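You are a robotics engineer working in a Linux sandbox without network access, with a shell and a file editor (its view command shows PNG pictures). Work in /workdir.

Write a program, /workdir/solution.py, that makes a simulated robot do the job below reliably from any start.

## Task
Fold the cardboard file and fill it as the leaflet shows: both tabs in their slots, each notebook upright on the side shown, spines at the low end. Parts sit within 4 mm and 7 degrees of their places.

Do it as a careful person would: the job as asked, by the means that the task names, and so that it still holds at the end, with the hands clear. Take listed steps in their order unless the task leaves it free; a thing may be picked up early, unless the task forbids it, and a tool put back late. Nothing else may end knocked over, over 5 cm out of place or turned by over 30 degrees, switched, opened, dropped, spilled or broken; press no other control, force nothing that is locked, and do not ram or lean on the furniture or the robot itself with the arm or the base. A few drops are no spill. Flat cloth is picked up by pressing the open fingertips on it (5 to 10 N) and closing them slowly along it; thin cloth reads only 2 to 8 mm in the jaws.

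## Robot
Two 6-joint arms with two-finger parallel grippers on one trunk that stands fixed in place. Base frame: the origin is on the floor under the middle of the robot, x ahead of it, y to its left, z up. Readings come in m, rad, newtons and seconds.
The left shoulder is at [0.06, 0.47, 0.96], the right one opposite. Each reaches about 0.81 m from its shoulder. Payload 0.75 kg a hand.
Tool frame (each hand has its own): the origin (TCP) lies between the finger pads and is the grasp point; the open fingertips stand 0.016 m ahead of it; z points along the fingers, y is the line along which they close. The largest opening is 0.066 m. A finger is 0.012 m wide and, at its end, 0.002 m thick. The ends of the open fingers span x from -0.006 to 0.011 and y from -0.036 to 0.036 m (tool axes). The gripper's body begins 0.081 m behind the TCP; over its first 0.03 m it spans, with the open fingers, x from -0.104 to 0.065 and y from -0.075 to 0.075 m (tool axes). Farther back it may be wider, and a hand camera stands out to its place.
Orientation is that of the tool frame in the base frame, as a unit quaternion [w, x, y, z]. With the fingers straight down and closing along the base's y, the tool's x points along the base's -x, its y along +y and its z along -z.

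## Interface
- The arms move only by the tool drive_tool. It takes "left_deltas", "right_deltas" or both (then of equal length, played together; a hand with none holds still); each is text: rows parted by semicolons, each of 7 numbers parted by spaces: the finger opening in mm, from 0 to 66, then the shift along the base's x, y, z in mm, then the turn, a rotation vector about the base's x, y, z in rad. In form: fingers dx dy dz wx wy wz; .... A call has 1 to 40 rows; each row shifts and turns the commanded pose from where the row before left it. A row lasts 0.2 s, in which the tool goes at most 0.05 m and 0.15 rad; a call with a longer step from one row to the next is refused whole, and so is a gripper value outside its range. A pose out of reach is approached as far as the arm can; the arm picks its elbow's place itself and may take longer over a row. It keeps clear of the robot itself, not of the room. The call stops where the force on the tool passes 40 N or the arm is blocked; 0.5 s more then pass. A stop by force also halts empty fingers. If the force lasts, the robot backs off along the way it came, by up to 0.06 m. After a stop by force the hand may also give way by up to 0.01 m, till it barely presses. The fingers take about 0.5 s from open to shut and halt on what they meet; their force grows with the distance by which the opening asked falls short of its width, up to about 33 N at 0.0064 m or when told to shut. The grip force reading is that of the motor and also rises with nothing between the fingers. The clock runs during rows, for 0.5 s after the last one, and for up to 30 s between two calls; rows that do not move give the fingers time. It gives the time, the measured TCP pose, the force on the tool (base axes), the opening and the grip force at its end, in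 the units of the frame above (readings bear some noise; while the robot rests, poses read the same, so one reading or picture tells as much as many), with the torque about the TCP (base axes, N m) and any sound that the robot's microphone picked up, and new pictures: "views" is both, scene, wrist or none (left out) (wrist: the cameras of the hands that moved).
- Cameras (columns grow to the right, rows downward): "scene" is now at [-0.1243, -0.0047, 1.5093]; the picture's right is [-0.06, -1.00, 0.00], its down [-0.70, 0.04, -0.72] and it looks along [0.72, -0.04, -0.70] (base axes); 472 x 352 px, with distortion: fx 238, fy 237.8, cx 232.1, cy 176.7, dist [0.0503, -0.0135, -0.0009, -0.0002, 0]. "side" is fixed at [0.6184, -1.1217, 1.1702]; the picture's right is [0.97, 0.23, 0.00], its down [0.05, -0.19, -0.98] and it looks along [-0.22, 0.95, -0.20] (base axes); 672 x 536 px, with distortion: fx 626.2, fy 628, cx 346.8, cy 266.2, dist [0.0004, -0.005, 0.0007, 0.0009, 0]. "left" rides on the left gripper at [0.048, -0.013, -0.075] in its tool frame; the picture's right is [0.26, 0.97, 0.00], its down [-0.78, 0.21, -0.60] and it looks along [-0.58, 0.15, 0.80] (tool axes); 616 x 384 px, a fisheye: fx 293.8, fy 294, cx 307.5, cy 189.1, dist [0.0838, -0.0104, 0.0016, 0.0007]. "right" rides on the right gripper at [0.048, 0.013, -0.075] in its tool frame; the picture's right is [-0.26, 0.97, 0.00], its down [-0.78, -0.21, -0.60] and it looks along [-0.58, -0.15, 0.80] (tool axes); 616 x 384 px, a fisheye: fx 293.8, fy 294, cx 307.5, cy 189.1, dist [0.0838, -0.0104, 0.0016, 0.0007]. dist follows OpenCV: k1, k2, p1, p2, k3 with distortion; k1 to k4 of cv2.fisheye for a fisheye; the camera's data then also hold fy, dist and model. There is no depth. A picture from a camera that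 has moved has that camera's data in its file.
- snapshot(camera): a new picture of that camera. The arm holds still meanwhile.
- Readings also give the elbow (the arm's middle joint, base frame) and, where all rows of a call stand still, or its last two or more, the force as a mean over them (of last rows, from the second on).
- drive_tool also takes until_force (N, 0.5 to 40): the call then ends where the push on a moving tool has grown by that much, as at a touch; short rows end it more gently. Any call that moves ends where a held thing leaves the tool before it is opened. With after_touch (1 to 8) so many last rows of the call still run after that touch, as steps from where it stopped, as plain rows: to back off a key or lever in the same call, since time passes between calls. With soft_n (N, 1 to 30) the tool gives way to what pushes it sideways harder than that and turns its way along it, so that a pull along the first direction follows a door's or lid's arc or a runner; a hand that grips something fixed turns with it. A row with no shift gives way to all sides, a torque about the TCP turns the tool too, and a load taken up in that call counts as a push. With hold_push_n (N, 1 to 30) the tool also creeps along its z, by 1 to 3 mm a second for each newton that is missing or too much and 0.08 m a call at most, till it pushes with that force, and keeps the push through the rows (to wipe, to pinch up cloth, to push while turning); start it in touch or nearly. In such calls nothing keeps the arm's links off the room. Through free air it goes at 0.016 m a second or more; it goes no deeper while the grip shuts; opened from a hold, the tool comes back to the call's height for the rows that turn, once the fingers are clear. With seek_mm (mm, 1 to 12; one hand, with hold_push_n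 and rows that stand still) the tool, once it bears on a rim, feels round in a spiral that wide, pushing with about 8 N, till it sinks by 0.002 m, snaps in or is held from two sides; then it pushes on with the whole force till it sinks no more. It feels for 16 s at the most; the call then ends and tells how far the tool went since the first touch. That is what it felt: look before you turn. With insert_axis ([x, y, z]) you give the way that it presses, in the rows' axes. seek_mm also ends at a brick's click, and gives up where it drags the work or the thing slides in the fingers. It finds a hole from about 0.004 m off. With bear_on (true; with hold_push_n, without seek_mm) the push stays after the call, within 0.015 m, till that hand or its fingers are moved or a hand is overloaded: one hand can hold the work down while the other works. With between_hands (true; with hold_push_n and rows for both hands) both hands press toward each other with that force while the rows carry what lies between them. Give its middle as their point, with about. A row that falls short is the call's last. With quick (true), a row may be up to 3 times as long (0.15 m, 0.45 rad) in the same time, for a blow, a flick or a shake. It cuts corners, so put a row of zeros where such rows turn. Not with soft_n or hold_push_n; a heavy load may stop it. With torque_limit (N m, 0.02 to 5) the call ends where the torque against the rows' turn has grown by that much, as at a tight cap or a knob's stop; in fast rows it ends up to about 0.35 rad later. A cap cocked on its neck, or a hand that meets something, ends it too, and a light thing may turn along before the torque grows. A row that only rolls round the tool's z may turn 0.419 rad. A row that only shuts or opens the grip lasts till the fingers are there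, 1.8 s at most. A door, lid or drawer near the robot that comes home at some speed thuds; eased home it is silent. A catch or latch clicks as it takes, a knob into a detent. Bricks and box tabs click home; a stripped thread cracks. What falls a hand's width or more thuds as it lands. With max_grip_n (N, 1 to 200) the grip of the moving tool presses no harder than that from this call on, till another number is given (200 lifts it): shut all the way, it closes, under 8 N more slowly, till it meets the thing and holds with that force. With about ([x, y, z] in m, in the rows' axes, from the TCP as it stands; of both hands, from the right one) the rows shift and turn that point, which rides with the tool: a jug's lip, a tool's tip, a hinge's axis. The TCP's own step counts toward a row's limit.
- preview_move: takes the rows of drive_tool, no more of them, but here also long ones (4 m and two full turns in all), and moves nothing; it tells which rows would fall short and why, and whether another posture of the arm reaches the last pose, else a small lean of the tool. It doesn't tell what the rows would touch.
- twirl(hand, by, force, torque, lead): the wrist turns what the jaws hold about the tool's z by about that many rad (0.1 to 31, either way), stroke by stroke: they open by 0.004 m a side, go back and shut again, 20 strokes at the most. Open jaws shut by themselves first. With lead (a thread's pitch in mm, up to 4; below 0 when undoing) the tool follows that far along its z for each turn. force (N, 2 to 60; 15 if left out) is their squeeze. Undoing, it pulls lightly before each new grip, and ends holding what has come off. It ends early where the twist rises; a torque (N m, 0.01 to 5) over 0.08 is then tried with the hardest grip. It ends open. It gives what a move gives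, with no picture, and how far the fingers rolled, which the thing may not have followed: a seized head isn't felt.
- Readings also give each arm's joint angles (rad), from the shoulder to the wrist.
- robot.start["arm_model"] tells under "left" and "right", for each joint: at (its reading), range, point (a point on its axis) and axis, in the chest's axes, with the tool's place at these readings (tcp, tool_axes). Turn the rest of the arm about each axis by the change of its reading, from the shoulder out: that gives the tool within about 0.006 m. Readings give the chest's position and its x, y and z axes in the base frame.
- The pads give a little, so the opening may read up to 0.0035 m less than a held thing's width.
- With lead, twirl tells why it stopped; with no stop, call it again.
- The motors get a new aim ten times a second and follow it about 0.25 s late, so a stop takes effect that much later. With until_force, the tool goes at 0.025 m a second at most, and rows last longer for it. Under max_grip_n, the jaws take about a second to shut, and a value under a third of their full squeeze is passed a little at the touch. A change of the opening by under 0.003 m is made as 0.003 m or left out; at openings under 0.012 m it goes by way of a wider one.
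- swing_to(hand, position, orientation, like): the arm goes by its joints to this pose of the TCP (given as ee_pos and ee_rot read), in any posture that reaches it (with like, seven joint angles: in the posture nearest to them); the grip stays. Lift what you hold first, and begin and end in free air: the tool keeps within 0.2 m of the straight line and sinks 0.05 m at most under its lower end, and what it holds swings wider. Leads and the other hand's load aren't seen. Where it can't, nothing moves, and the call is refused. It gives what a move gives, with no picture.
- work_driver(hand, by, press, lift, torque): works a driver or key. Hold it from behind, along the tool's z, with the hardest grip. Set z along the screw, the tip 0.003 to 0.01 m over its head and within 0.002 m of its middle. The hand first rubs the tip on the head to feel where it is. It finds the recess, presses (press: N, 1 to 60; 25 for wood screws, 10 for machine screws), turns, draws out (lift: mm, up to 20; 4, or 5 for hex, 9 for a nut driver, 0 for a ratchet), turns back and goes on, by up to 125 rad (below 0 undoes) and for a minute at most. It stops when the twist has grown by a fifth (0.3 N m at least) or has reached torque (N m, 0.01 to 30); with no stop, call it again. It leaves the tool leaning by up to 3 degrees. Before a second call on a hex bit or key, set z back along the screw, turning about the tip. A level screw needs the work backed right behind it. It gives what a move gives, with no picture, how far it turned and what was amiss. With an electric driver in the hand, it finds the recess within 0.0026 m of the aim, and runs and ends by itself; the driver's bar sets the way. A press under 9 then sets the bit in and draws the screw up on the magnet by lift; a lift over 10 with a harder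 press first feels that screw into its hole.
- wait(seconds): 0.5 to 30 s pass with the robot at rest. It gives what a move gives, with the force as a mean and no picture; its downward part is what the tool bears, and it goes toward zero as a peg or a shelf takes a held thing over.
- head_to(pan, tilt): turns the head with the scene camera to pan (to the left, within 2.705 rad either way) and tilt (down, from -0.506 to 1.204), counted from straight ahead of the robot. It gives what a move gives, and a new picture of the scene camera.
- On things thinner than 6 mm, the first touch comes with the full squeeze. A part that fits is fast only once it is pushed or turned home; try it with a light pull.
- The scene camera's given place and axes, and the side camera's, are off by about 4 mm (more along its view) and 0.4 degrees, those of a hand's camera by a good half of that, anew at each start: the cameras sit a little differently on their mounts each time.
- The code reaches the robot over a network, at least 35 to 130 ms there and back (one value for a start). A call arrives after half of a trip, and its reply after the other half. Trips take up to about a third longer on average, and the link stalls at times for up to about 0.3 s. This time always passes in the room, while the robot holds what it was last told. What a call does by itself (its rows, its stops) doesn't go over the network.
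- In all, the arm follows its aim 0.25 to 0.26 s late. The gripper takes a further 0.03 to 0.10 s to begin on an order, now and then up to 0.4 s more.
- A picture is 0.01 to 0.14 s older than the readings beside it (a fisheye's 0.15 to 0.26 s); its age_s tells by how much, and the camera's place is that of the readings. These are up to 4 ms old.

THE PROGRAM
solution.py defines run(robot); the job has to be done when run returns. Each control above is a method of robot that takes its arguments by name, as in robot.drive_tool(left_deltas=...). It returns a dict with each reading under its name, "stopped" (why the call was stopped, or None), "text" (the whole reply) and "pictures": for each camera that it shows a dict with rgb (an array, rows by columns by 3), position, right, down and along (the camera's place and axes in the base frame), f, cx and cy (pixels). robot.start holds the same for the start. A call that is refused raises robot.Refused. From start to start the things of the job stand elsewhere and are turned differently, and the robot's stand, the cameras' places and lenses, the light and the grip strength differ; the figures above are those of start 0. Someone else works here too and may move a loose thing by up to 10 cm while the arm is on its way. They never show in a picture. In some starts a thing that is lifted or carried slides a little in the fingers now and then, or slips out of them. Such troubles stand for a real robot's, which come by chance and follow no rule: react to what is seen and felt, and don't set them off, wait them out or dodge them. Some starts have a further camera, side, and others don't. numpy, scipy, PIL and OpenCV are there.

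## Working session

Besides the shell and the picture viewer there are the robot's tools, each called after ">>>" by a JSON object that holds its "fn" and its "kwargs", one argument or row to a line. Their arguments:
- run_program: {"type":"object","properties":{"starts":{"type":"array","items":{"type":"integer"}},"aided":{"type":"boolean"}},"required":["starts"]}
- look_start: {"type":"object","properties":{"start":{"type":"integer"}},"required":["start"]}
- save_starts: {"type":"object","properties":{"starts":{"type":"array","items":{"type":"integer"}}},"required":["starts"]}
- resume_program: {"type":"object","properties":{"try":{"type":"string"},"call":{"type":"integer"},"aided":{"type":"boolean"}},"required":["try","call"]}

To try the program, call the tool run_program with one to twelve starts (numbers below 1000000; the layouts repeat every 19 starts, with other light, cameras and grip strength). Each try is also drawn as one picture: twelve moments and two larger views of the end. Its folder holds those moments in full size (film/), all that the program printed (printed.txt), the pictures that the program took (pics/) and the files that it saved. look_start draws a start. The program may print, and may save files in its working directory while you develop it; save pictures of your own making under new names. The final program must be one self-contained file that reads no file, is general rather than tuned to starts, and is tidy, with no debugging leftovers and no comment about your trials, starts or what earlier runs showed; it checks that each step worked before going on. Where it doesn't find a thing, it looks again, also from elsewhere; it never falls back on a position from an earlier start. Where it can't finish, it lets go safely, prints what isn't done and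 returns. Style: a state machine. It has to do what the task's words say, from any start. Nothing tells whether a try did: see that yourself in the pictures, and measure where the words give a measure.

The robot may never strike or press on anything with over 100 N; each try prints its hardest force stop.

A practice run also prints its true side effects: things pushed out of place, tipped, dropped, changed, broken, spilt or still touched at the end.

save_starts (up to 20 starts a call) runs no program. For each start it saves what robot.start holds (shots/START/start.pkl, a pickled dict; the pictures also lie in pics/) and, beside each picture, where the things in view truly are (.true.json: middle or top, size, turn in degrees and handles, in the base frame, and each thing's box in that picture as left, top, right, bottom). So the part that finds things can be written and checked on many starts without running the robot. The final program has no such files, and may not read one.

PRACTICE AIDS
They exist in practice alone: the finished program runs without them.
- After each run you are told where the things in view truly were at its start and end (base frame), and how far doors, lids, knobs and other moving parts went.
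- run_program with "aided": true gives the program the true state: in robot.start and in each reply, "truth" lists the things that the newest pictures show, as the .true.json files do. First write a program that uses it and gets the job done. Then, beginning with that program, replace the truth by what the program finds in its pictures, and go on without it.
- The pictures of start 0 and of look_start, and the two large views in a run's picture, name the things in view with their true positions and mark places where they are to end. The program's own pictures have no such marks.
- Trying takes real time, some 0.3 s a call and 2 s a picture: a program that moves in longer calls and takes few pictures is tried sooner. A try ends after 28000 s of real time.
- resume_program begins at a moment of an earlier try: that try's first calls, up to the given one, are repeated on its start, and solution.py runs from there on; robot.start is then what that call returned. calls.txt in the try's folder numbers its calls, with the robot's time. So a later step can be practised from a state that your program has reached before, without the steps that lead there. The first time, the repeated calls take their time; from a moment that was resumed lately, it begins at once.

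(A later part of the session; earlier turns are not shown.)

```bash
cd /workdir; cat src/65_books.py src/70_plan.py src/80_job.py; cat dev/spy.py; cat solution.py
```

```text
# ---------------------------------------------------------- the notebooks
# A notebook's frame: the origin under its middle, x from the spine to the fore-edge.

# Where it ends in the file; how deep it is gripped; how far to the second side of its place it comes in; and
# the gates it may come through: so far behind its place and so high.
Book = namedtuple('Book', 'name size place depth aside gates')
BOOKS = (Book('orange', np.array([150, 22, 185]), shift(0, -14, CARD), 30, 7, ((0, 138),)),
         Book('green', np.array([155, 24, 210]), shift(0, 14, CARD), 21, 12, ((0, 203), (185, 138))))
RACK_FLOOR, RACK = 10, np.array([164, 124, 70])
# Where along its top the fingertips hold it, and how far they lean.
BOOK_GRIPS = ((0, 0), (3, 15), (5, 30), (-5, 45), (-20, 60), (-25, 75), (-30, 88))


def ways_to_load(book):
    return [(grip, gate, draw) for grip in BOOK_GRIPS for gate in book.gates for draw in (0, 70)]


def standing(frame, size):
    return frame @ shift(z=size[2] / 2), size / 2


def outline_of(size):
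    return grid(np.linspace(-0.5, 0.5, 7), (-0.5, 0.5), (0, 1)) * size


def book_hold(book, x, lean):
    depth = book.depth if lean < 70 else book.depth - 5
    return hand((x, 0, book.size[2] - depth), (cs(lean)[1], 0, -cs(lean)[0]), Y)


def book_route(book, frame, places, gate, draw):
    """A notebook's frames on the way to each place: 4 to lift it, drawing it back; 6 across; 3 to lower it."""
    out = frame @ np.array([HERE, shift(z=8), shift(-draw, 0, 72), shift(-1.5 * draw, 0, 138)])
    start, height = spot_of(out[-1]), out[-1, 2, 3] - TABLE
    way = spot_way(start, spot_of(places @ shift(-gate[0], book.aside)))
    t = np.linspace(1 / 6, 1, 6)[:, None]
    across = on_table(start + way[:, None] * t) @ pose(origin=Z * (height + np.minimum(2 * t, 1) * (gate[1] - height)))
    down = places[:, None] @ np.array([shift(0, book.aside, 135), shift(z=70), HERE])
    return np.concatenate([np.broadcast_to(out, (len(places), 4, 4, 4)), across, down], 1)

# ---------------------------------------------------------------- planning

SPOTS = grid(np.arange(260, 620, 20), np.arange(-140, 480, 20), np.arange(-180, 180, 10))
EASY, BARELY = 0.22, 0.08


class Planner:
    """Tells how easily a step is done with the file at some spot, and where to take the file if it is not."""

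    def __init__(self, room, left, right):
        self.room, self.left, self.right = room, left, right

    def script_ease(self, script, shape, spots):
        ease = script.margins(self.left, spots).max((0, 1))
        if len(script.carried) > 1:
            swept = carry(np.array(script.carried[1:]), shape).reshape(-1, 3)
            fair = np.flatnonzero(ease > 0)
            ease[fair[self.room.clearance(carry(on_table(spots[fair]), swept)).min(1) < 6]] = 0
        return ease

    def book_margins(self, book, way, spots):
        grip, gate, draw = way
        earlier = BOOKS[:[other.name for other in BOOKS].index(book.name)]
        room, files = self.room.without(book.name, *[other.name for other in earlier]), on_table(spots)
        routes = book_route(book, room.books[book.name], files @ book.place, gate, draw)
        gaps = [room.clearance(carry(routes[:, 3:10], outline_of(book.size)))]
        for other in earlier:
            in_file = carry(inverse(files)[:, None] @ routes[:, 3:10], outline_of(book.size))
            gaps.append(box_distance(in_file, *standing(other.place, other.size)))
        margins = self.right.reach.margins(routes @ book_hold(book, *grip), room, straightest=0.05)
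        return margins * (np.min(gaps, (0, 2, 3)) > 12)

    def ease(self, step, state, spots):
        """The ease of each way to do a step, at each spot."""
        if isinstance(step, Book):
            return np.array([self.book_margins(step, way, spots).max((0, 1)) for way in ways_to_load(step)])
        shape = shape_of(state)
        return np.array([self.script_ease(script, shape, spots) for script in step.moves(state)])

    def best_ease(self, step, state, spots):
        """The ease of the best way at each spot; the file stays at one spot for both notebooks."""
        ease = np.full(len(spots), 0.4)
        for part in BOOKS if isinstance(step, Book) else [step]:
            fair = ease > 0
            ways = self.ease(part, state, spots[fair])
            ease[fair] = np.minimum(ease[fair], (np.minimum(ways, 0.4) - 0.003 * np.arange(len(ways))[:, None]).max(0))
        return ease

    def rank_spots(self, steps, state, spots):
        """A merit for each spot: it must suit the first step, and is the better the more of the next it suits."""
        merit, left = np.zeros(len(spots)), np.arange(len(spots))
        for i, step in enumerate(steps):
            ease = self.best_ease(step, state, spots[left])
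            merit[left] += np.where(ease > BARELY / 2, ease + (ease > EASY), 0) * 0.5 ** i
            left = left[ease > BARELY / 2]
            left = left[np.argsort(-merit[left])[:1500]]
            if not len(left):
                break
            if isinstance(step, Fold):
                state = altered(state, step.result)
        return merit

    def slide(self, state, spot):
        """The arm and the script that take the file to a spot, or None. It may turn early or late on the way."""
        here, shape = on_table(state[:3]), shape_of(state)
        gap = min(4, self.room.clearance(carry(here, shape)).min() - 1)
        for powers in ((1, 1, 1), (0.5, 0.5, 2), (2, 2, 0.5)):
            route = state[:3] + spot_way(state[:3], spot) * np.linspace(0, 1, 8)[:, None] ** powers
            if self.room.holds(shape, route[1:], gap).all():
                scripts = ways_to_slide(state, inverse(here) @ on_table(route))
                for arm in (self.left, self.right):
                    for script in scripts:
                        if script.margins(arm, state[None, :3]).max() > 0.17:
                            return arm, script
        return None

    def relocation(self, steps, state):
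        """The best slide that makes the next steps easier, or else one that leads toward it; None to stay."""
        spots = np.vstack([state[:3], SPOTS[self.room.holds(shape_of(state), SPOTS)]])
        merit = self.rank_spots(steps, state, spots)
        worth = merit - 2e-4 * spot_distance(spots, state[:3])
        better = np.flatnonzero(worth > worth[0] + 0.04)
        better = better[np.argsort(-worth[better])]
        if not len(better):
            return None
        nearer = np.argsort(spot_distance(spots, spots[better[0]]))
        nearer = nearer[:np.flatnonzero(nearer == 0)[0]]
        for i in (*better[:20], *better[20:620:6], *nearer[:1200:8]):
            found = self.slide(state, spots[i])
            if found:
                return found
        return None



# ------------------------------------------------------------------ the job

class Job:
    """A state machine: each state is a method that does its part and gives the next state."""

    MOST_TRIES, MOST_TROUBLES = 5, 14

    def __init__(self, robot):
        self.robot, self.room = robot, Room()
        self.left, self.right = Arm(robot, 'left', self.room), Arm(robot, 'right', self.room)
        self.planner = Planner(self.room, self.left, self.right)
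        self.chance = np.random.default_rng(0)
        self.working = None
        self.calibrated = False
        self.state = self.expected = None
        self.loaded = []
        self.tries, self.slides, self.troubles = Counter(), 0, 0

    def run(self, state):
        while state:
            try:
                state = state()
            except (Trouble, self.robot.Refused) as trouble:
                print('Trouble:', trouble)
                self.troubles += 1
                state = self.recover if self.troubles <= self.MOST_TROUBLES else None

    # ------------------------------------------------------------- states

    def start(self):
        for arm in (self.left, self.right):
            arm.park()
        return self.survey

    def calibrate(self):
        calibrate(self.use(self.left), self.room, self.state, self.chance, 9, (280, 380))
        calibrate(self.use(self.right), self.room, self.state, self.chance, 6, (300, 500))
        self.calibrated = True
        return self.inspect

    def inspect(self):
        self.find_file(self.left)
        return self.decide

    def decide(self):
        steps = [fold for fold in FOLDS if not fold.done(self.state)]
        steps += [book for book in BOOKS if book.name not in self.loaded]
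        if not steps:
            return self.finish
        step = steps[0]
        if self.tries[step.name] >= self.MOST_TRIES:
            return self.finish
        ease = self.planner.best_ease(step, self.state, self.state[None, :3])[0]
        if ease < EASY - 0.03 and self.slides < 3 and not self.loaded:
            coming = [later for later in steps[:4] if later is not BOOKS[1]]
            found = self.planner.relocation(coming, self.state)
            if found:
                return partial(self.slide, *found)
        self.slides = 0
        return partial(self.fold if isinstance(step, Fold) else self.load, step)

    def slide(self, arm, script):
        self.slides += 1
        self.expected = np.r_[spot_of(on_table(self.state[:3]) @ script.carried[-1]), self.state[3:]]
        self.perform(arm, script)
        return self.inspect

    def fold(self, fold):
        way = self.choose_way(fold)
        self.expected = altered(self.state, fold.result)
        self.perform(self.left, fold.moves(self.state)[way])
        return self.inspect

    def load(self, book):
        arm = self.use(self.right)
        self.find_books()
        way = ways_to_load(book)[self.choose_way(book)]
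        margins = self.planner.book_margins(book, way, self.state[None, :3])[..., 0]
        flip, posture = np.unravel_index(margins.argmax(), margins.shape)
        hold = book_hold(book, *way[0]) @ (FLIP if flip else HERE)
        place = on_table(self.state[:3]) @ book.place
        tips = book_route(book, self.room.books[book.name], place[None], *way[1:])[0] @ hold
        arm.travel(arm.reach.joints(back(tips[0], 75))[posture])
        arm.grip(46, FULL)
        if not arm.move(tips[0], step=8):
            raise Trouble(f'the hand met something over the {book.name} notebook')
        arm.grip(0)
        if abs(arm.width - book.size[1] + 1.5) > 3.5:
            raise Trouble(f'the fingers missed the {book.name} notebook')
        arm.push = 3 * Z
        arm.move(*tips[1:3], step=10)
        arm.move(*tips[3:11])
        arm.move(up(tips[12], 130), step=4)
        arm.move(tips[12], step=7)
        arm.push = np.zeros(3)
        arm.grip(book.size[1] + 8)
        arm.move(up(tips[12], book.depth + 15), step=8)
        arm.grip(WIDE)
        self.room.put(book, place)
        self.loaded.append(book.name)
        return self.decide

    def recover(self):
        arm = self.working
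        if arm:
            arm.push = np.zeros(3)
            arm.grip(WIDE)
            arm.move(back(arm.tip, 40), up(back(arm.tip, 40), 40), step=10)
        return self.inspect if self.calibrated else self.start

    def finish(self):
        self.use(None)

    # ------------------------------------------------------------ helpers

    def use(self, arm):
        """Only one arm is over the table at a time."""
        if self.working not in (None, arm):
            self.working.park()
        self.working = arm
        return arm

    def choose_way(self, step):
        ease = self.planner.ease(step, self.state, self.state[None, :3])[:, 0]
        self.tries[step.name] += 1
        if ease.max() < BARELY:
            raise Trouble(f'no room to {step.name}')
        worth = [min(e, 0.3) - 0.005 * way - 0.06 * self.tries[step.name, way] - (e < BARELY) for way, e in enumerate(ease)]
        way = int(np.argmax(worth))
        self.tries[step.name, way] += 1
        return way

    def file_views(self, arm, count):
        """Pictures of the file from the places that tell most about it."""
        def slopes(joints):
            view = arm.lens.moved_to(arm.camera(joints))
            edge = contour(self.expected, view.eye)
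            shown = view.shows(view.project(edge.points))
            return (state_slopes(self.expected, edge) / view.pixel_size(edge.points)[:, None])[shown] * shown.mean() ** 2 / 3

        things = carry(on_table(self.expected[:3]), shape_of(self.expected))
        candidates = viewpoints(self.use(arm), self.room, things, (280, 400), self.chance, 60)
        views = []
        for joints in most_telling(candidates, slopes, count, arm.goal):
            arm.travel(joints)
            views.append(arm.look())
        return views

    def perform(self, arm, script):
        """Play a script on the file, in the posture that suits it best."""
        frame = on_table(self.state[:3])
        margins = script.margins(arm, self.state[None, :3])[..., 0]
        flip, posture = np.unravel_index(margins.argmax(), margins.shape)
        turned = FLIP if flip else HERE
        self.use(arm).travel(arm.reach.joints(frame @ script.path()[0] @ turned)[posture])
        self.confirm(arm)
        self.room.file_states = [self.state, self.expected]
        arm.grip(script[0][2]['opening'], FULL)
        halted = False
        for i, (action, args, options) in enumerate(script):
            if action != 'move':
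                getattr(arm, action)(*args)
                continue
            tips = frame @ np.array(args) @ turned
            first = np.linalg.norm((tips - arm.tip)[:, :3, 3], axis=1).argmin() if halted else 0
            opening = np.broadcast_to(arm.opening if options['opening'] is None else options['opening'], len(tips))[first:]
            halted = not arm.move(*tips[first:], **{**options, 'opening': opening})
            if halted and i < script.approach:
                raise Trouble('the hand met something on its way to the card')
        arm.grip(WIDE)


def run(robot):
    job = Job(robot)
    job.run(job.start)
"""Development harness: logs, marks for resuming, and the true state."""
import sys,pickle,glob,os,time,traceback,json
sys.path.insert(0,'/workdir/dev')
import sol
from sol import *
np.set_printoptions(precision=1,suppress=True,linewidth=200)
AB={'fs':('side',-1),'ss':('side',1),'fsle':('ear',-1,-1),'fste':('ear',-1,1),'ssle':('ear',1,-1),'sste':('ear',1,1),'tow':('outer',1),'twt':('top',1),'tiw':('inner',1),'low':('outer',-1),'lwt':('top',-1),'liw':('inner',-1)}
PIV={k:PANELS[n].point for k,n in AB.items()}; PIV.update(fste=(94,-92.8,1.5),sste=(94,92.8,1.5),fsle=(-94,-61.2,1.5),ssle=(-94,61.2,1.5))
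def short(name): return ''.join(w[0] for w in name.replace('cardboard file','').split()) if name.startswith('cardboard file') else None
def true_file(th,old):
    st=np.zeros(15) if old is None else old.copy(); t={short(n):x for n,x in th.items() if short(n) is not None}
    for k,n in AB.items():
        if k in t: st[SLOT[n]]=t[k]['now']
    A=[];B=[];U=[];V=[]
    for k,x in t.items():
        if k=='': A.append((0,0,1.5)); B.append(x['centre'])
        elif k in AB: M=panel_frame(AB[k],st); U.append(M[:3,:3]@PANELS[AB[k]].axis); V.append(x['axis']); A.append(carry(M,PIV[k])); B.append(x['pivot'])
    if len(A)<2: return st,99,list(AB)
    A=np.array(A); B=1000*np.array(B); a0,b0=A.mean(0),B.mean(0)
    R=Rotation.align_vectors(np.vstack([B-b0,100*np.array(V)]),np.vstack([A-a0,100*np.array(U)]))[0].as_matrix()
    st[:3]=spot_of(pose(R,b0-R@a0)); return st,np.degrees(np.arccos(min(1,R[2,2]))),[k for k in AB if k not in t]
def text(st,stale=()):
    a=lambda *ks:'/'.join('%.0f%s'%(st[SLOT[AB[k]]]+0.,'?'*(k in stale)) for k in ks).replace('-0','0')
    return '@%.0f,%.0f,%.0f F %s S %s L %s T %s'%(*st[:3],a('fs','fsle','fste'),a('ss','ssle','sste'),a('low','lwt','liw'),a('tow','twt','tiw'))
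class Spy:
    def __init__(s,robot):
        s.r=robot; s.start=robot.start; s.Refused=robot.Refused; s.out=open('out.txt','w',buffering=1); s.truth={t['name']:t for t in robot.start.get('truth',[])}; s.fresh={}; s.notes=[]; s.time=0
    def pr(s,*a): print(*a,file=s.out)
    def __getattr__(s,name):
        def call(**kw):
            try: r=getattr(s.r,name)(**kw)
            except s.Refused as e: s.notes.append('REFUSED %s %s'%(name,str(e)[:90])); raise
            s.time=r.get('time_s',s.time)
            if name in('snapshot','head_to') or kw.get('views'): t={t['name']:t for t in r.get('truth',[])}; s.truth.update(t); s.fresh.update(t)
            else:
                for l in r['text'].split('\n'):
                    if l.startswith('heard'): s.notes.append(l[7:])
                    elif 'left the tool' in l: s.notes.append('slip')
                    elif l.startswith('stopped'): s.notes.append('STOP '+l.split(':')[1].split('(')[0].strip()[:50])
                    elif 'short' in l and not l.startswith('stops so'): s.notes.append('SHORT '+l[:100])
            return r
        return call
def pack(v): return dict(lens={k:x for k,x in v.lens.items() if k!='rgb'},png=cv2.imencode('.png',v.rgb)[1],place=v.place)
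def unpack(d,side='left'): return View({**d['lens'],'rgb':cv2.imdecode(d['png'],1)},d['place'],free_of_fingers(side) if side else None)
def keep(kind,**d):
    with open('data.pkl','ab') as f: pickle.dump((kind,d),f)
def records(run):
    with open(run+'/data.pkl','rb') as f:
        while True:
            try: yield pickle.load(f)
            except EOFError: return
START=int(os.getcwd().split('start')[-1]) if 'start' in os.getcwd() else None
class Logged(Job):
    true=None; doing='begin'; stop_at=None
    def mark(s):
        d={k:v for k,v in vars(s).items() if k not in('robot','left','right','planner','working')}
        arms={a.side:{k:v for k,v in vars(a).items() if k not in('robot','lens','room')} for a in(s.left,s.right)}
        for a in arms.values(): a['reply']={k:v for k,v in a['reply'].items() if k!='pictures'}
        pickle.dump((d,arms,s.working and s.working.side,s.robot.truth),open('mark%d.pkl'%s.robot.r._n,'wb'))
    def unmark(s,run,n):
        d,arms,w,s.robot.truth=pickle.load(open('/workdir/runs/%s/mark%d.pkl'%(run,n),'rb')); vars(s).update(d); s.planner=Planner(s.room,s.left,s.right)
        for a in(s.left,s.right): vars(a).update(arms[a.side]); a.room=s.room
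        s.working=w and getattr(s,w)
    def choose_way(s,step):
        w=super().choose_way(step); s.doing='%s:%d(%.2f)'%(step.name.replace('the ',''),w,s.planner.ease(step,s.state,s.state[None,:3])[w,0]); return w
    def slide(s,arm,script):
        s.doing='slide %s %s'%(arm.side[0],spot_of(on_table(s.state[:3])@script.carried[-1]).round().astype(int)); return super().slide(arm,script)
    def decide(s):
        s.mark(); nxt=super().decide()
        if s.stop_at and s.stop_at(s,nxt): return None
        return nxt
    watch=()
    def perform(s,arm,script):
        if any(w in s.doing for w in s.watch):
            def show():
                r=s.robot; r.fresh={}
                for c in ('side' if 'side' in r.start['pictures'] else 'scene',arm.side): r.snapshot(camera=c)
                t,tilt,stale=true_file(r.fresh,s.true); e=TALL if 'tall' in s.doing else LOW; D=inverse(on_table(s.state[:3]))
                r.pr('      %s dx %.0f tilt %.0f tip %s w %.0f %s'%(text(t,stale).split(' L ')[1],(D@on_table(t[:3]))[0,3],tilt,(D@arm.tip)[:3,3].round().astype(int),arm.width,' '.join(r.notes))); r.notes.clear()
            arm.show=show; old=list(script); script.clear(); n=script.approach
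            for i,a in enumerate(old):
                if a[0]=='move' and len(a[1])>5: h=len(a[1])//2; script.extend([('move',a[1][:h],a[2]),('show',(),{})]); a=('move',a[1][h:],a[2])
                script.append(a)
                if i>=n and (a[0]=='move' or a[1][:2]==(0,FULL)) and i<len(old)-1 and not(a[0]=='move' and a[2]['opening'] in(50,41,26,19,13)): script.append(('show',(),{}))
        super().perform(arm,script); vars(arm).pop('show',0)
    def recover(s): s.robot.notes.append('RECOVER'); return super().recover()
    def note_truth(s,extra=''):
        r=s.robot
        if r.fresh: s.true,tilt,stale=true_file(r.fresh,s.true); t=text(s.true,stale)+(' TILT %.0f'%tilt if tilt>1.5 else '')
        else: t=''
        r.pr('%4d %-28s %s %s %s'%(r.r._n,s.doing,t,extra,' '.join(r.notes))); r.notes.clear(); s.doing='(look)'
class Aided(Logged):
    def survey(s):
        from pl2 import layout
        from geo import truth
        for pan,tilt in((0.15,0.8),(0.6,0.8),(-0.35,0.8)): r=s.robot.head_to(pan=pan,tilt=tilt); p=r['pictures']['scene']; keep('scene',view=pack(View(p,camera_place(p))),head=(pan,tilt),truth=r['truth'])
        s.robot.head_to(pan=0.15,tilt=0.8); th={**truth(START%19),**s.robot.truth}; s.true=true_file(th,None)[0]; _,room=layout(START%19,th); vars(s.room).update(vars(room))
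        s.state=s.expected=s.true.copy(); s.room.file_states=[s.state]; return s.calibrate
    def find_file(s,arm):
        s.robot.fresh={}; views=s.file_views(arm,2); doing=s.doing; s.note_truth()
        keep('file',views=[pack(v) for v in views],side=arm.side,before=s.state,expected=s.expected,true=s.true,doing=doing); s.state=s.expected=s.true.copy(); s.room.file_states=[s.state]
    def confirm(s,arm):
        s.robot.fresh={}; v=arm.look(); t=true_file(s.robot.fresh,s.true)[0]; keep('hover',view=pack(v),side=arm.side,state=s.state,true=t,doing=s.doing)
        if spot_distance(t[:3],s.state[:3])>10: s.robot.notes.append('MOVED'); s.expected=t; raise Trouble('moved')
    def book_views(s):
        arm=s.right; things=np.vstack([carry(s.room.books[b.name],outline_of(b.size)) for b in BOOKS if b.name not in s.loaded] or [carry(s.room.books[b.name],outline_of(b.size)) for b in BOOKS])
        s.robot.fresh={}; views=[]
        for q in viewpoints(s.use(arm),s.room,things,(280,420),s.chance,2): arm.travel(q); views.append(arm.look())
        keep('books',views=[pack(v) for v in views],truth=dict(s.robot.truth),loaded=list(s.loaded))
    def true_book(s,b): t=s.robot.truth[b.name+' notebook']; return on_table((*1000*np.array(t['centre'][:2]),t['yaw']))@shift(z=1000*t['centre'][2]-b.size[2]/2-TABLE),t['tilt']
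    def find_books(s):
        s.book_views()
        for b in BOOKS: s.room.put(b,s.true_book(b)[0])
    def load(s,book):
        nxt=super().load(book); s.robot.fresh={}; s.file_views(s.right,1); s.note_truth(); s.report(); return nxt
    def report(s):
        for b in BOOKS:
            if b.name in s.loaded: F,tilt=s.true_book(b); D=inverse(on_table(s.true[:3]))@F; s.robot.pr('    ',b.name,D[:3,3],'yaw %.0f tilt %.0f'%(spot_of(D)[2],tilt))
def launch(robot,cls,resume=None,first='decide',**attrs):
    spy=Spy(robot); t=time.time()
    if resume: spy.start=pickle.load(open('/workdir/runs/%s/start.pkl'%resume[0],'rb'))
    pickle.dump(dict(spy.start),open('start.pkl','wb')); job=cls(spy)
    if resume: job.unmark(*resume)
    for k,v in attrs.items(): setattr(cls,k,staticmethod(v) if callable(v) else v)
    try: job.run(getattr(job,first) if resume else job.start)
    except Exception: spy.pr(traceback.format_exc()[-900:])
    spy.pr('END',job.doing,' '.join(spy.notes),'sim %.0f real %.0f'%(spy.time,time.time()-t))
import sys; sys.path.insert(0,'/workdir/dev')
from spy import *
def run(robot): launch(robot,Aided,MOST_TRIES=3,MOST_TROUBLES=4)
```

```bash
cd /workdir; cat dev/o; cat runs/071_start17/out.txt | cut -c1-200; ls runs/071_start17 | head -30; ls dev
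```

```text
#!/bin/bash
# dev/o [run] [first pattern]: the log from the first line that matches on
n=$(ls -d /workdir/runs/* | tail -1 | xargs basename | cut -d_ -f1); [ -n "$1" ] && [ "$1" != . ] && n=$1
for d in /workdir/runs/${n}_*; do basename $d; awk -v p="${2:-.}" '$0~p{f=1} f||/STOP|TILT|SHORT|RECOVER|MOVED|REFUSED|!!/' $d/out.txt | sed -E 's/ +/ /g; s/first/1/; s/second/2/; s/ wall//' | cut -c1-170; grep -h "Trouble\|Not done" $d/printed.txt | sort | uniq -c | cut -c1-150; done
      90/16/15 T 38/-1/-1 dx 1 tilt 0 tip [-79   0  94] w 53 
      88/84/10 T 38/-1/-1 dx 2 tilt 0 tip [-53   1  56] w 53 
      86/150/2 T 38/-1/-1 dx 2 tilt 0 tip [-72   0  18] w 53 
  25 curl low wall:0(0.55)        @398,416,-57 F 49/74/73 S 47/73/73 L 53/86/2 T 38/-1/-1  
      54/114/3 T 38/-1/-1 dx 1 tilt 0 tip [-114    0   43] w 42 
      70/116/3 T 38/-1/-1 dx 10 tilt 0 tip [-83   1  44] w 42 
      72/132/4 T 38/-1/-1 dx 35 tilt 0 tip [-60   1  36] w 42 
      72/150/7 T 38/-1/-1 dx 35 tilt 0 tip [-55   2   4] w 42 
      80/130/31 T 37/-1/-1 dx 25 tilt 0 tip [-63   0   3] w 32 
      80/93/79 T 37/-1/-1 dx 24 tilt 0 tip [-68  -1   4] w 22 slip
      83/80/96 T 37/-1/-1 dx 21 tilt 0 tip [-71  -2   3] w 15 
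      88/78/103 T 37/-1/-1 dx 21 tilt 0 tip [-74  -1   3] w 9 slip slip
      90/76/104 T 37/-1/-1 dx 20 tilt 0 tip [-74  -1   3] w 8 
  68 latch low wall:0(0.51)       @409,391,-58 F 47/84/73 S 47/84/73 L 84/86/93 T 37/-1/-1  click
  82 slide l [ 400  460 -120]     @400,461,-120 F 47/85/73 S 47/85/73 L 85/84/95 T 37/-1/-1  
      85/84/95 T 84/17/15 dx -12 tilt 1 tip [ 76   0 171] w 54 
      85/84/95 T 80/89/8 dx -22 tilt 0 tip [ 40   0 121] w 54 
      85/84/95 T 74/151/6 dx -22 tilt 0 tip [71  1 69] w 54 
 108 curl tall wall:0(0.32)       @413,479,-121 F 47/85/73 S 47/85/73 L 85/84/95 T 46/88/1  
      85/84/95 T 47/119/3 dx -1 tilt 0 tip [152   1  84] w 60 
      85/84/95 T 67/118/4 dx -11 tilt 0 tip [98  1 95] w 60 
      85/84/95 T 70/132/5 dx -57 tilt 0 tip [50  0 86] w 60 
      85/84/95 T 68/154/7 dx -58 tilt 0 tip [49  0 42] w 60 
      85/84/95 T 76/128/44 dx -45 tilt 0 tip [61  2 43] w 32 
      85/84/95 T 83/99/73 dx -30 tilt 0 tip [65  2 44] w 21 slip
      85/84/95 T 83/94/79 dx -28 tilt 0 tip [66  2 44] w 19 
      85/84/95 T 84/84/96 dx -23 tilt 0 tip [75 -1 41] w 11 slip click
      85/84/95 T 89/83/97 dx -20 tilt 0 tip [75 -2 40] w 8 
 154 latch tall wall:0(0.64)      @423,498,-121 F 47/85/83 S 47/85/83 L 85/84/95 T 83/83/97  
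 171 stand first side:0(0.47)     @428,495,-121 F 84/89/89 S 47/88/89 L 89/84/95 T 90/83/97  
 187 stand first side:1(0.89)     @430,496,-121 F 90/89/89 S 47/89/89 L 90/85/95 T 90/83/97  
 203 stand second side:2(0.32)    @423,496,-125 F 89/89/89 S 79/89/89 L 90/85/95 T 90/83/97  
 219 stand second side:0(0.80)    @424,498,-125 F 78/89/89 S 90/89/89 L 90/85/95 T 90/83/97  
END (look)  sim 817 real 509
calls.txt
data.pkl
film
film.png
mark1.pkl
mark108.pkl
mark154.pkl
mark171.pkl
mark187.pkl
mark203.pkl
mark219.pkl
mark25.pkl
mark68.pkl
mark82.pkl
out.txt
pics
printed.txt
solution.py
start.pkl
__pycache__
a.png
an1.py
an2.py
an3.py
an4.py
blank.py
bot.py
build.py
cal1.pkl
cal1.py
cal2.py
cal3.py
cal4.py
cal5.py
cal6.py
ed.py
fit0.py
gap1.py
geo.py
leaf.py
lib.py
m_left0.png
m_left1.png
m_scene0.png
m_scene1.png
m_side0.png
m_side1.png
o
ops.py
ops2.py
ops_old.py
p1.txt
p2.txt
pl1.py
pl2.py
plan.py
show.py
sol.py
spy.py
t1.py
top.py
views.py
```

```bash
cd /workdir; for r in 072_start3 072_start5 072_start12; do echo == $r; tail -n 14 runs/$r/out.txt | cut -c1-170; done; cat runs/071_start17/printed.txt | head -20
```

```text
== 072_start3
 298 fold second side:7(0.24)     @322,378,-100 F 48/73/58 S 49/62/58 L 0/0/0 T 0/0/0  
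 317 slide l [440 220 -60]        @443,220,-59 F 48/73/58 S 49/62/58 L 0/0/0 T 0/0/0  
 336 slide l [440 220 -60]        @439,220,-60 F 48/73/58 S 49/62/58 L 1/0/-1 T 0/0/0?  
 353 raise tall wall:16(0.34)     @442,222,-60 F 46/73/58 S 44/62/58 L 1/0/-1 T 34/1/1  
 372 slide l [420 300 -70]        @420,300,-70 F 46/73/58 S 44/62/58 L 0/0/0 T 34/1/1  
 392 raise low wall:16(0.38)      @423,296,-71 F 46/73/58 S 44/62/58 L 48/1/1 T 36/1/1  REFUSED swing_to it found no way there; nothing moved
 410 curl low wall:0(0.62)        @425,293,-71 F 46/73/58 S 44/63/58 L 50/80/3 T 35/1/1  
 435 latch low wall:0(0.57)       @429,273,-71 F 45/83/58 S 44/83/58 L 83/83/96 T 34/1/1  slip slip slip slip slip click
 450 slide l [ 420  260 -160]     @425,261,-160 F 45/83/58 S 44/83/58 L 83/83/96 T 34/1/1  
 468 curl tall wall:0(0.28)       @440,264,-161 F 45/83/58 S 44/83/58 L 83/83/96 T 42/86/3  
 496 latch tall wall:0(0.33)      @447,281,-168 F 45/84/58 S 44/84/58 L 83/83/96 T 43/98/4  
 523 latch tall wall:1(0.58)      @481,278,-155 F 44/83/58 S 44/83/58 L 83/83/96 T 40/97/4  
 550 latch tall wall:0(0.75)      @509,309,-156 F 44/83/58 S 44/83/58 L 83/83/96 T 40/99/4  
END (look)  sim 960 real 1311
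== 072_start5
 214 slide l [ 520  440 -150]     @518,439,-150 F 15/72/58 S 16/73/0 L 0/0/0 T 0/0/1  
 236 crease second tall ear:0(0.49) @506,447,-146 F 14/72/58 S 14/73/57 L 0/0/0 T 0/0/0  
 257 fold first side:0(0.71)      @503,444,-146 F 49/72/58 S 14/73/57 L 0/0/0 T 0/0/0  
 277 fold second side:7(0.36)     @503,447,-146 F 48/72/58 S 50/72/57 L 0/0/0 T 0/0/0  slip
 295 raise tall wall:8(0.34)      @505,449,-145 F 46/72/58 S 44/72/57 L 0/0/0 T 35/1/1  
 313 raise low wall:16(0.28)      @505,446,-146 F 46/72/58 S 44/73/57 L 48/1/1 T 38/1/1  
 329 slide l [ 460  420 -110]     @462,421,-110 F 45/72/58 S 44/73/57 L 47/1/1 T 37/1/1  
 348 curl low wall:0(0.39)        @437,349,-108 F 38/57/58 S 38/62/57 L 17/4/56 T 32/0/1  slip
 364 slide l [ 500  320 -120]     @501,319,-120 F 39/57/58 S 39/62/57 L 17/4/56 T 32/0/1  
 382 raise low wall:2(0.28)       @501,319,-120 F 39/72/58 S 40/73/57 L 48/4/56 T 37/0/1  
 399 curl low wall:1(0.63)        @465,245,-119 F 39/72/58 S 40/73/57 L 15/2/59 T 32/0/0  
 417 raise low wall:8(0.29)       @466,245,-119 F 40/72/58 S 40/73/57 L 47/4/59 T 37/0/0  
 434 curl low wall:2(0.54)        @425,166,-119 F 40/72/58 S 40/73/57 L 16/2/59 T 34/0/0  
END (look)  sim 793 real 1057
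== 072_start12
 295 slide l [ 460  300 -120]     @458,299,-121 F 46/72/58 S 44/73/58 L 1/-1/0? T 33/1/1  
 313 raise low wall:8(0.29)       @458,298,-120 F 45/73/58 S 44/73/58 L 47/1/1 T 36/1/1  
 332 curl low wall:0(0.37)        @448,284,-121 F 45/73/58 S 44/73/58 L 48/14/2 T 35/1/1  slip
 351 curl low wall:1(0.66)        @438,269,-120 F 45/67/58 S 44/70/57 L 47/15/2 T 34/1/1  slip
 368 curl low wall:2(0.67)        @433,259,-120 F 44/72/58 S 44/72/57 L 49/83/2 T 33/1/1  
 392 latch low wall:0(0.55)       @422,242,-121 F 44/83/58 S 44/83/57 L 83/82/97 T 33/1/1  slip slip slip slip slip click
 409 slide l [ 500  440 -140]     @500,441,-140 F 44/83/58 S 44/83/57 L 83/82/97 T 33/1/1  
 426 curl tall wall:0(0.33)       @592,534,-141 F 44/83/58 S 44/83/58 L 83/82/97 T 29/41/3  
 441 slide l [ 440  460 -160]     @438,457,-160 F 44/83/58 S 44/83/58 L 83/82/97 T 29/41/3  
 460 curl tall wall:1(0.32)       @558,507,-157 F 44/83/58 S 44/83/58 L 83/82/97 T 27/45/4  
 476 slide l [ 440  440 -160]     @442,440,-160 F 44/83/58 S 44/83/58 L 83/82/97 T 27/45/4  
 495 raise tall wall:8(0.35)      @442,442,-160 F 44/83/58 S 44/83/58 L 83/82/97 T 38/43/4  
 515 curl tall wall:2(0.27)       @570,488,-160 F 44/83/58 S 44/83/58 L 83/82/97 T 30/44/4 TILT 17  
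END (look)  sim 961 real 1321
```

```bash
cd /workdir; cat dev/pl2.py; cat dev/geo.py | head -40; cat dev/ed.py; cat dev/build.py; grep -n "^def " dev/ops*.py | cut -c1-110
```

```text
from cal1 import *
from geo import truth
LEAF={2:(.68,.27,-91),4:(.66,.2,-89),5:(.715,.017,-100),6:(.7,.26,-88),10:(.79,.25,-97),12:(.72,.22,-88),13:(.68,.38,-50),17:(.74,.26,-89)}
def layout(s,th=None):
    th=th or truth(s); room=Room(); t=th.get('file leaflet'); x,y,a=(*t['centre'][:2],t['yaw']) if t else LEAF[s]
    room.things['leaflet']=(on_table((1000*x,1000*y,a))@shift(0,-26,133)@hinge((0,0,0),X,-28),np.array([210,8,150]))
    for b in BOOKS: t=th[b.name+' notebook']; room.put(b,on_table((*1000*np.array(t['centre'][:2]),t['yaw']))@shift(z=10))
    room.things['rack']=(room.books['orange']@shift(0,-36,-10),RACK*(.5,.5,1))
    P=grid(np.arange(90)*10+100,np.arange(140)*10-600).reshape(90,140,2)
    room.bare=((P-(170,0))@unit([400,430])>0)&((P-(420,620))@unit([400,-300])>-150) if s in (0,1,8,9,13,14,16) else (P[...,0]>(270 if s in (10,17) else 215))&(P[...,1]<640)
    return true_state(th),room
class A:
    def __init__(s,h,room): s.side=h; s.reach=Reach(h); s.room=room
if __name__=='__main__':
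  for s in map(int,sys.argv[1:]):
    st,room=layout(s); P=Planner(room,A('left',room),A('right',room)); txt='START %d %s:'%(s,st[:3].round()); t=time.time(); steps=FOLDS+list(BOOKS)
    for i,f in enumerate(steps):
        for hop in range(3):
            e=P.ease(f,st,st[None,:3])[:,0]
            if e.max()>EASY: break
            r=P.relocation(steps[i:i+4],st)
            if r is None: break
            st=st.copy(); st[:3]=spot_of(on_table(st[:3])@r[1].carried[-1]); txt+=' >%s%s'%(r[0].side[0],st[:3].round().astype(int))
        k=(np.minimum(e,.3)-.01*np.arange(len(e))).argmax(); txt+=' %d:%d%s'%(i,k,'' if e[k]>EASY else '(%.2f!)'%e[k])
        if isinstance(f,Fold): st=altered(st,f.result)
        else: room.put(f,on_table(st[:3])@f.place)
    print(txt,'%.0fs'%(time.time()-t),flush=True)
import pickle,json,glob
import numpy as np, cv2
from collections import defaultdict
from PIL import Image
def truth(s):
    th={}
    for f in glob.glob(f'/workdir/shots/{s}/pics/*.true.json'):
        for t in json.load(open(f))['things']: th[t['name']]=t
    return th
def project(pic,P):
    P=np.asarray(P,float); sh=P.shape[:-1]; P=P.reshape(-1,3)
    R=np.array([pic['right'],pic['down'],pic['along']]); Q=(P-np.array(pic['position']))@R.T
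    d=pic['dist']
    if pic['model']=='fisheye':
        r=np.hypot(Q[:,0],Q[:,1]); th=np.arctan2(r,Q[:,2]); t2=th*th
        td=th*(1+t2*(d[0]+t2*(d[1]+t2*(d[2]+t2*d[3])))); s=td/np.maximum(r,1e-9)
        x,y=Q[:,0]*s,Q[:,1]*s
    else:
        a,b=Q[:,0]/Q[:,2],Q[:,1]/Q[:,2]; r2=a*a+b*b; k=1+r2*(d[0]+r2*(d[1]+r2*d[4]))
        x=a*k+2*d[2]*a*b+d[3]*(r2+2*a*a); y=b*k+d[2]*(r2+2*b*b)+2*d[3]*a*b
    return np.stack([pic['f']*x+pic['cx'],pic['fy']*y+pic['cy']],-1).reshape(*sh,2)
if __name__=='__main__':
    acc=defaultdict(list)
    for s in range(19):
        th=truth(s); f=th['cardboard file']
        y=np.radians(f['yaw']); 
        if 'cardboard file tall inner wall' in th and 'cardboard file low inner wall' in th:
            a=np.array(th['cardboard file tall inner wall']['handles'][0])-np.array(th['cardboard file low inner wall']['handles'][0]); y=np.arctan2(a[1],a[0])
        R=np.array([[np.cos(y),np.sin(y),0],[-np.sin(y),np.cos(y),0],[0,0,1]])
        for n,t in th.items():
            if n.startswith('cardboard file '):
                for k in ['centre','pivot']: acc[n,k].append(R@(np.array(t[k])-f['centre']))
                acc[n,'axis'].append(R@np.array(t['axis'])/1000)
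                if 'handles' in t: acc[n,'h'].append(R@(np.array(t['handles'][0])-f['centre']))
    for k in sorted(acc): print(k,np.round(np.mean(acc[k],0)*1000,1),np.round(np.std(acc[k],0)*1000,1))
import sys
def sub(f,old,new,count=1):
    p='/workdir/src/'+f if not f.startswith('/') else f; s=open(p).read()
    assert s.count(old)>=1,(f,old[:60]); assert count==0 or s.count(old)==count,(f,old[:60],s.count(old)); open(p,'w').write(s.replace(old,new))
def between(f,a,b,new):
    p='/workdir/src/'+f if not f.startswith('/') else f; s=open(p).read(); i=s.index(a); j=s.index(b,i+1) if b else len(s); open(p,'w').write(s[:i]+new+s[j:])
import glob
open('/workdir/dev/sol.py','w').write(''.join(open(f).read() for f in sorted(glob.glob('/workdir/src/*.py'))).rstrip()+'\n')
dev/ops.py:3:def cs(e): return np.array([np.cos(np.radians(e)),np.sin(np.radians(e))])
dev/ops.py:4:def gp(q,gam): return G((*q,1.5),(*cs(gam),0))
dev/ops.py:10:def fit(h,Ws,op,obs):
dev/ops.py:15:def raised(h,q,z=1.2):
dev/ops.py:19:def transit(A,q):
dev/ops.py:21:def play(b,F,op,obs=OBS5,verbose=True):
dev/ops.py:33:def bring(b,F,a,W,obs=OBS5):
dev/ops.py:42:def perform(b,F,a,make,obs=OBS5,need=0.2,verbose=True):
dev/ops.py:53:def hook(s,e1=55,press=20,grip=12,gap=6,dz=1.5):
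dev/ops.py:58:def rollside(a,s,r1=58,lean=12,skew=15):
dev/ops.py:63:def take(a,name,edge,gam,t0,w=24,depth=20,zmin=3,nip=12):
dev/ops.py:73:def fold(a,name,edge,gam,t0,t1,depth=20,then=None):
dev/ops.py:78:def ear(a,s,e,t1=100,t0=45,skew=20):
dev/ops.py:81:def side(a,s,x,gam,t1=110,then=None,t0=62):
dev/ops.py:83:def side(a,s,x,gam,t1=104,t0=58,lead=6):
dev/ops.py:88:def top(x): return min(152.7,89.3+(x+94)*63.4/152.5)
dev/ops.py:89:def pitch(a,s,e,x,gam,p1=100,depth=24,t=None):
dev/ops.py:94:def xz(e,x,z,pitch,y=(0,1,0)):
dev/ops.py:97:def chainxz(e,h1,h2,h3,s):
dev/ops.py:99:def crease(a,e,skew=0,d1=140,depth=28):
dev/ops.py:106:def curl(a,e,lean=118,grip=12,sink=14,p0=None):
dev/ops.py:119:def tallcurl(a,p0=70,turn=78,lean=118,sink=16):
dev/ops.py:131:def straddle(a,e,w,p0,drag=15):
dev/ops.py:139:def lowpinch(a,p0=55,w=42):
dev/ops.py:145:def tallpinch(a,p0=65,w=62,lean=4):
dev/ops2.py:2:def sideup(a,s,x,gam=0,t1=98,depth=26):
dev/ops_old.py:3:def cs(e): return np.array([np.cos(np.radians(e)),np.sin(np.radians(e))])
dev/ops_old.py:4:def gp(q,gam): return G((*q,1.5),(*cs(gam),0))
dev/ops_old.py:10:def fit(h,Ws,op,obs):
dev/ops_old.py:15:def raised(h,q,z=1.2):
dev/ops_old.py:19:def transit(A,q):
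dev/ops_old.py:21:def play(b,F,op,obs=OBS5,verbose=True):
dev/ops_old.py:33:def bring(b,F,a,W,obs=OBS5):
dev/ops_old.py:39:def perform(b,F,a,make,obs=OBS5,need=0.2,verbose=True):
dev/ops_old.py:50:def hook(s,e1=55,press=20,grip=12,gap=6,dz=1.5):
dev/ops_old.py:55:def rollside(a,s,r1=58,lean=12,skew=15):
dev/ops_old.py:60:def take(a,name,edge,gam,t0,w=24,depth=20,zmin=3,nip=12):
dev/ops_old.py:70:def fold(a,name,edge,gam,t0,t1,depth=20,then=None):
dev/ops_old.py:75:def ear(a,s,e,t1=100,t0=45,skew=20):
dev/ops_old.py:78:def side(a,s,x,gam,t1=110,then=None,t0=62):
dev/ops_old.py:80:def side(a,s,x,gam,t1=104,t0=58,lead=6):
dev/ops_old.py:85:def top(x): return min(152.7,89.3+(x+94)*63.4/152.5)
dev/ops_old.py:86:def pitch(a,s,e,x,gam,p1=100,depth=24,t=None):
dev/ops_old.py:91:def xz(e,x,z,pitch,y=(0,1,0)):
dev/ops_old.py:94:def chainxz(e,h1,h2,h3,s):
dev/ops_old.py:96:def curl(a,e,lean=118,end=235,p0=None,p1=None,h1=88):
dev/ops_old.py:106:def pinch(a,e,drag=25):
```

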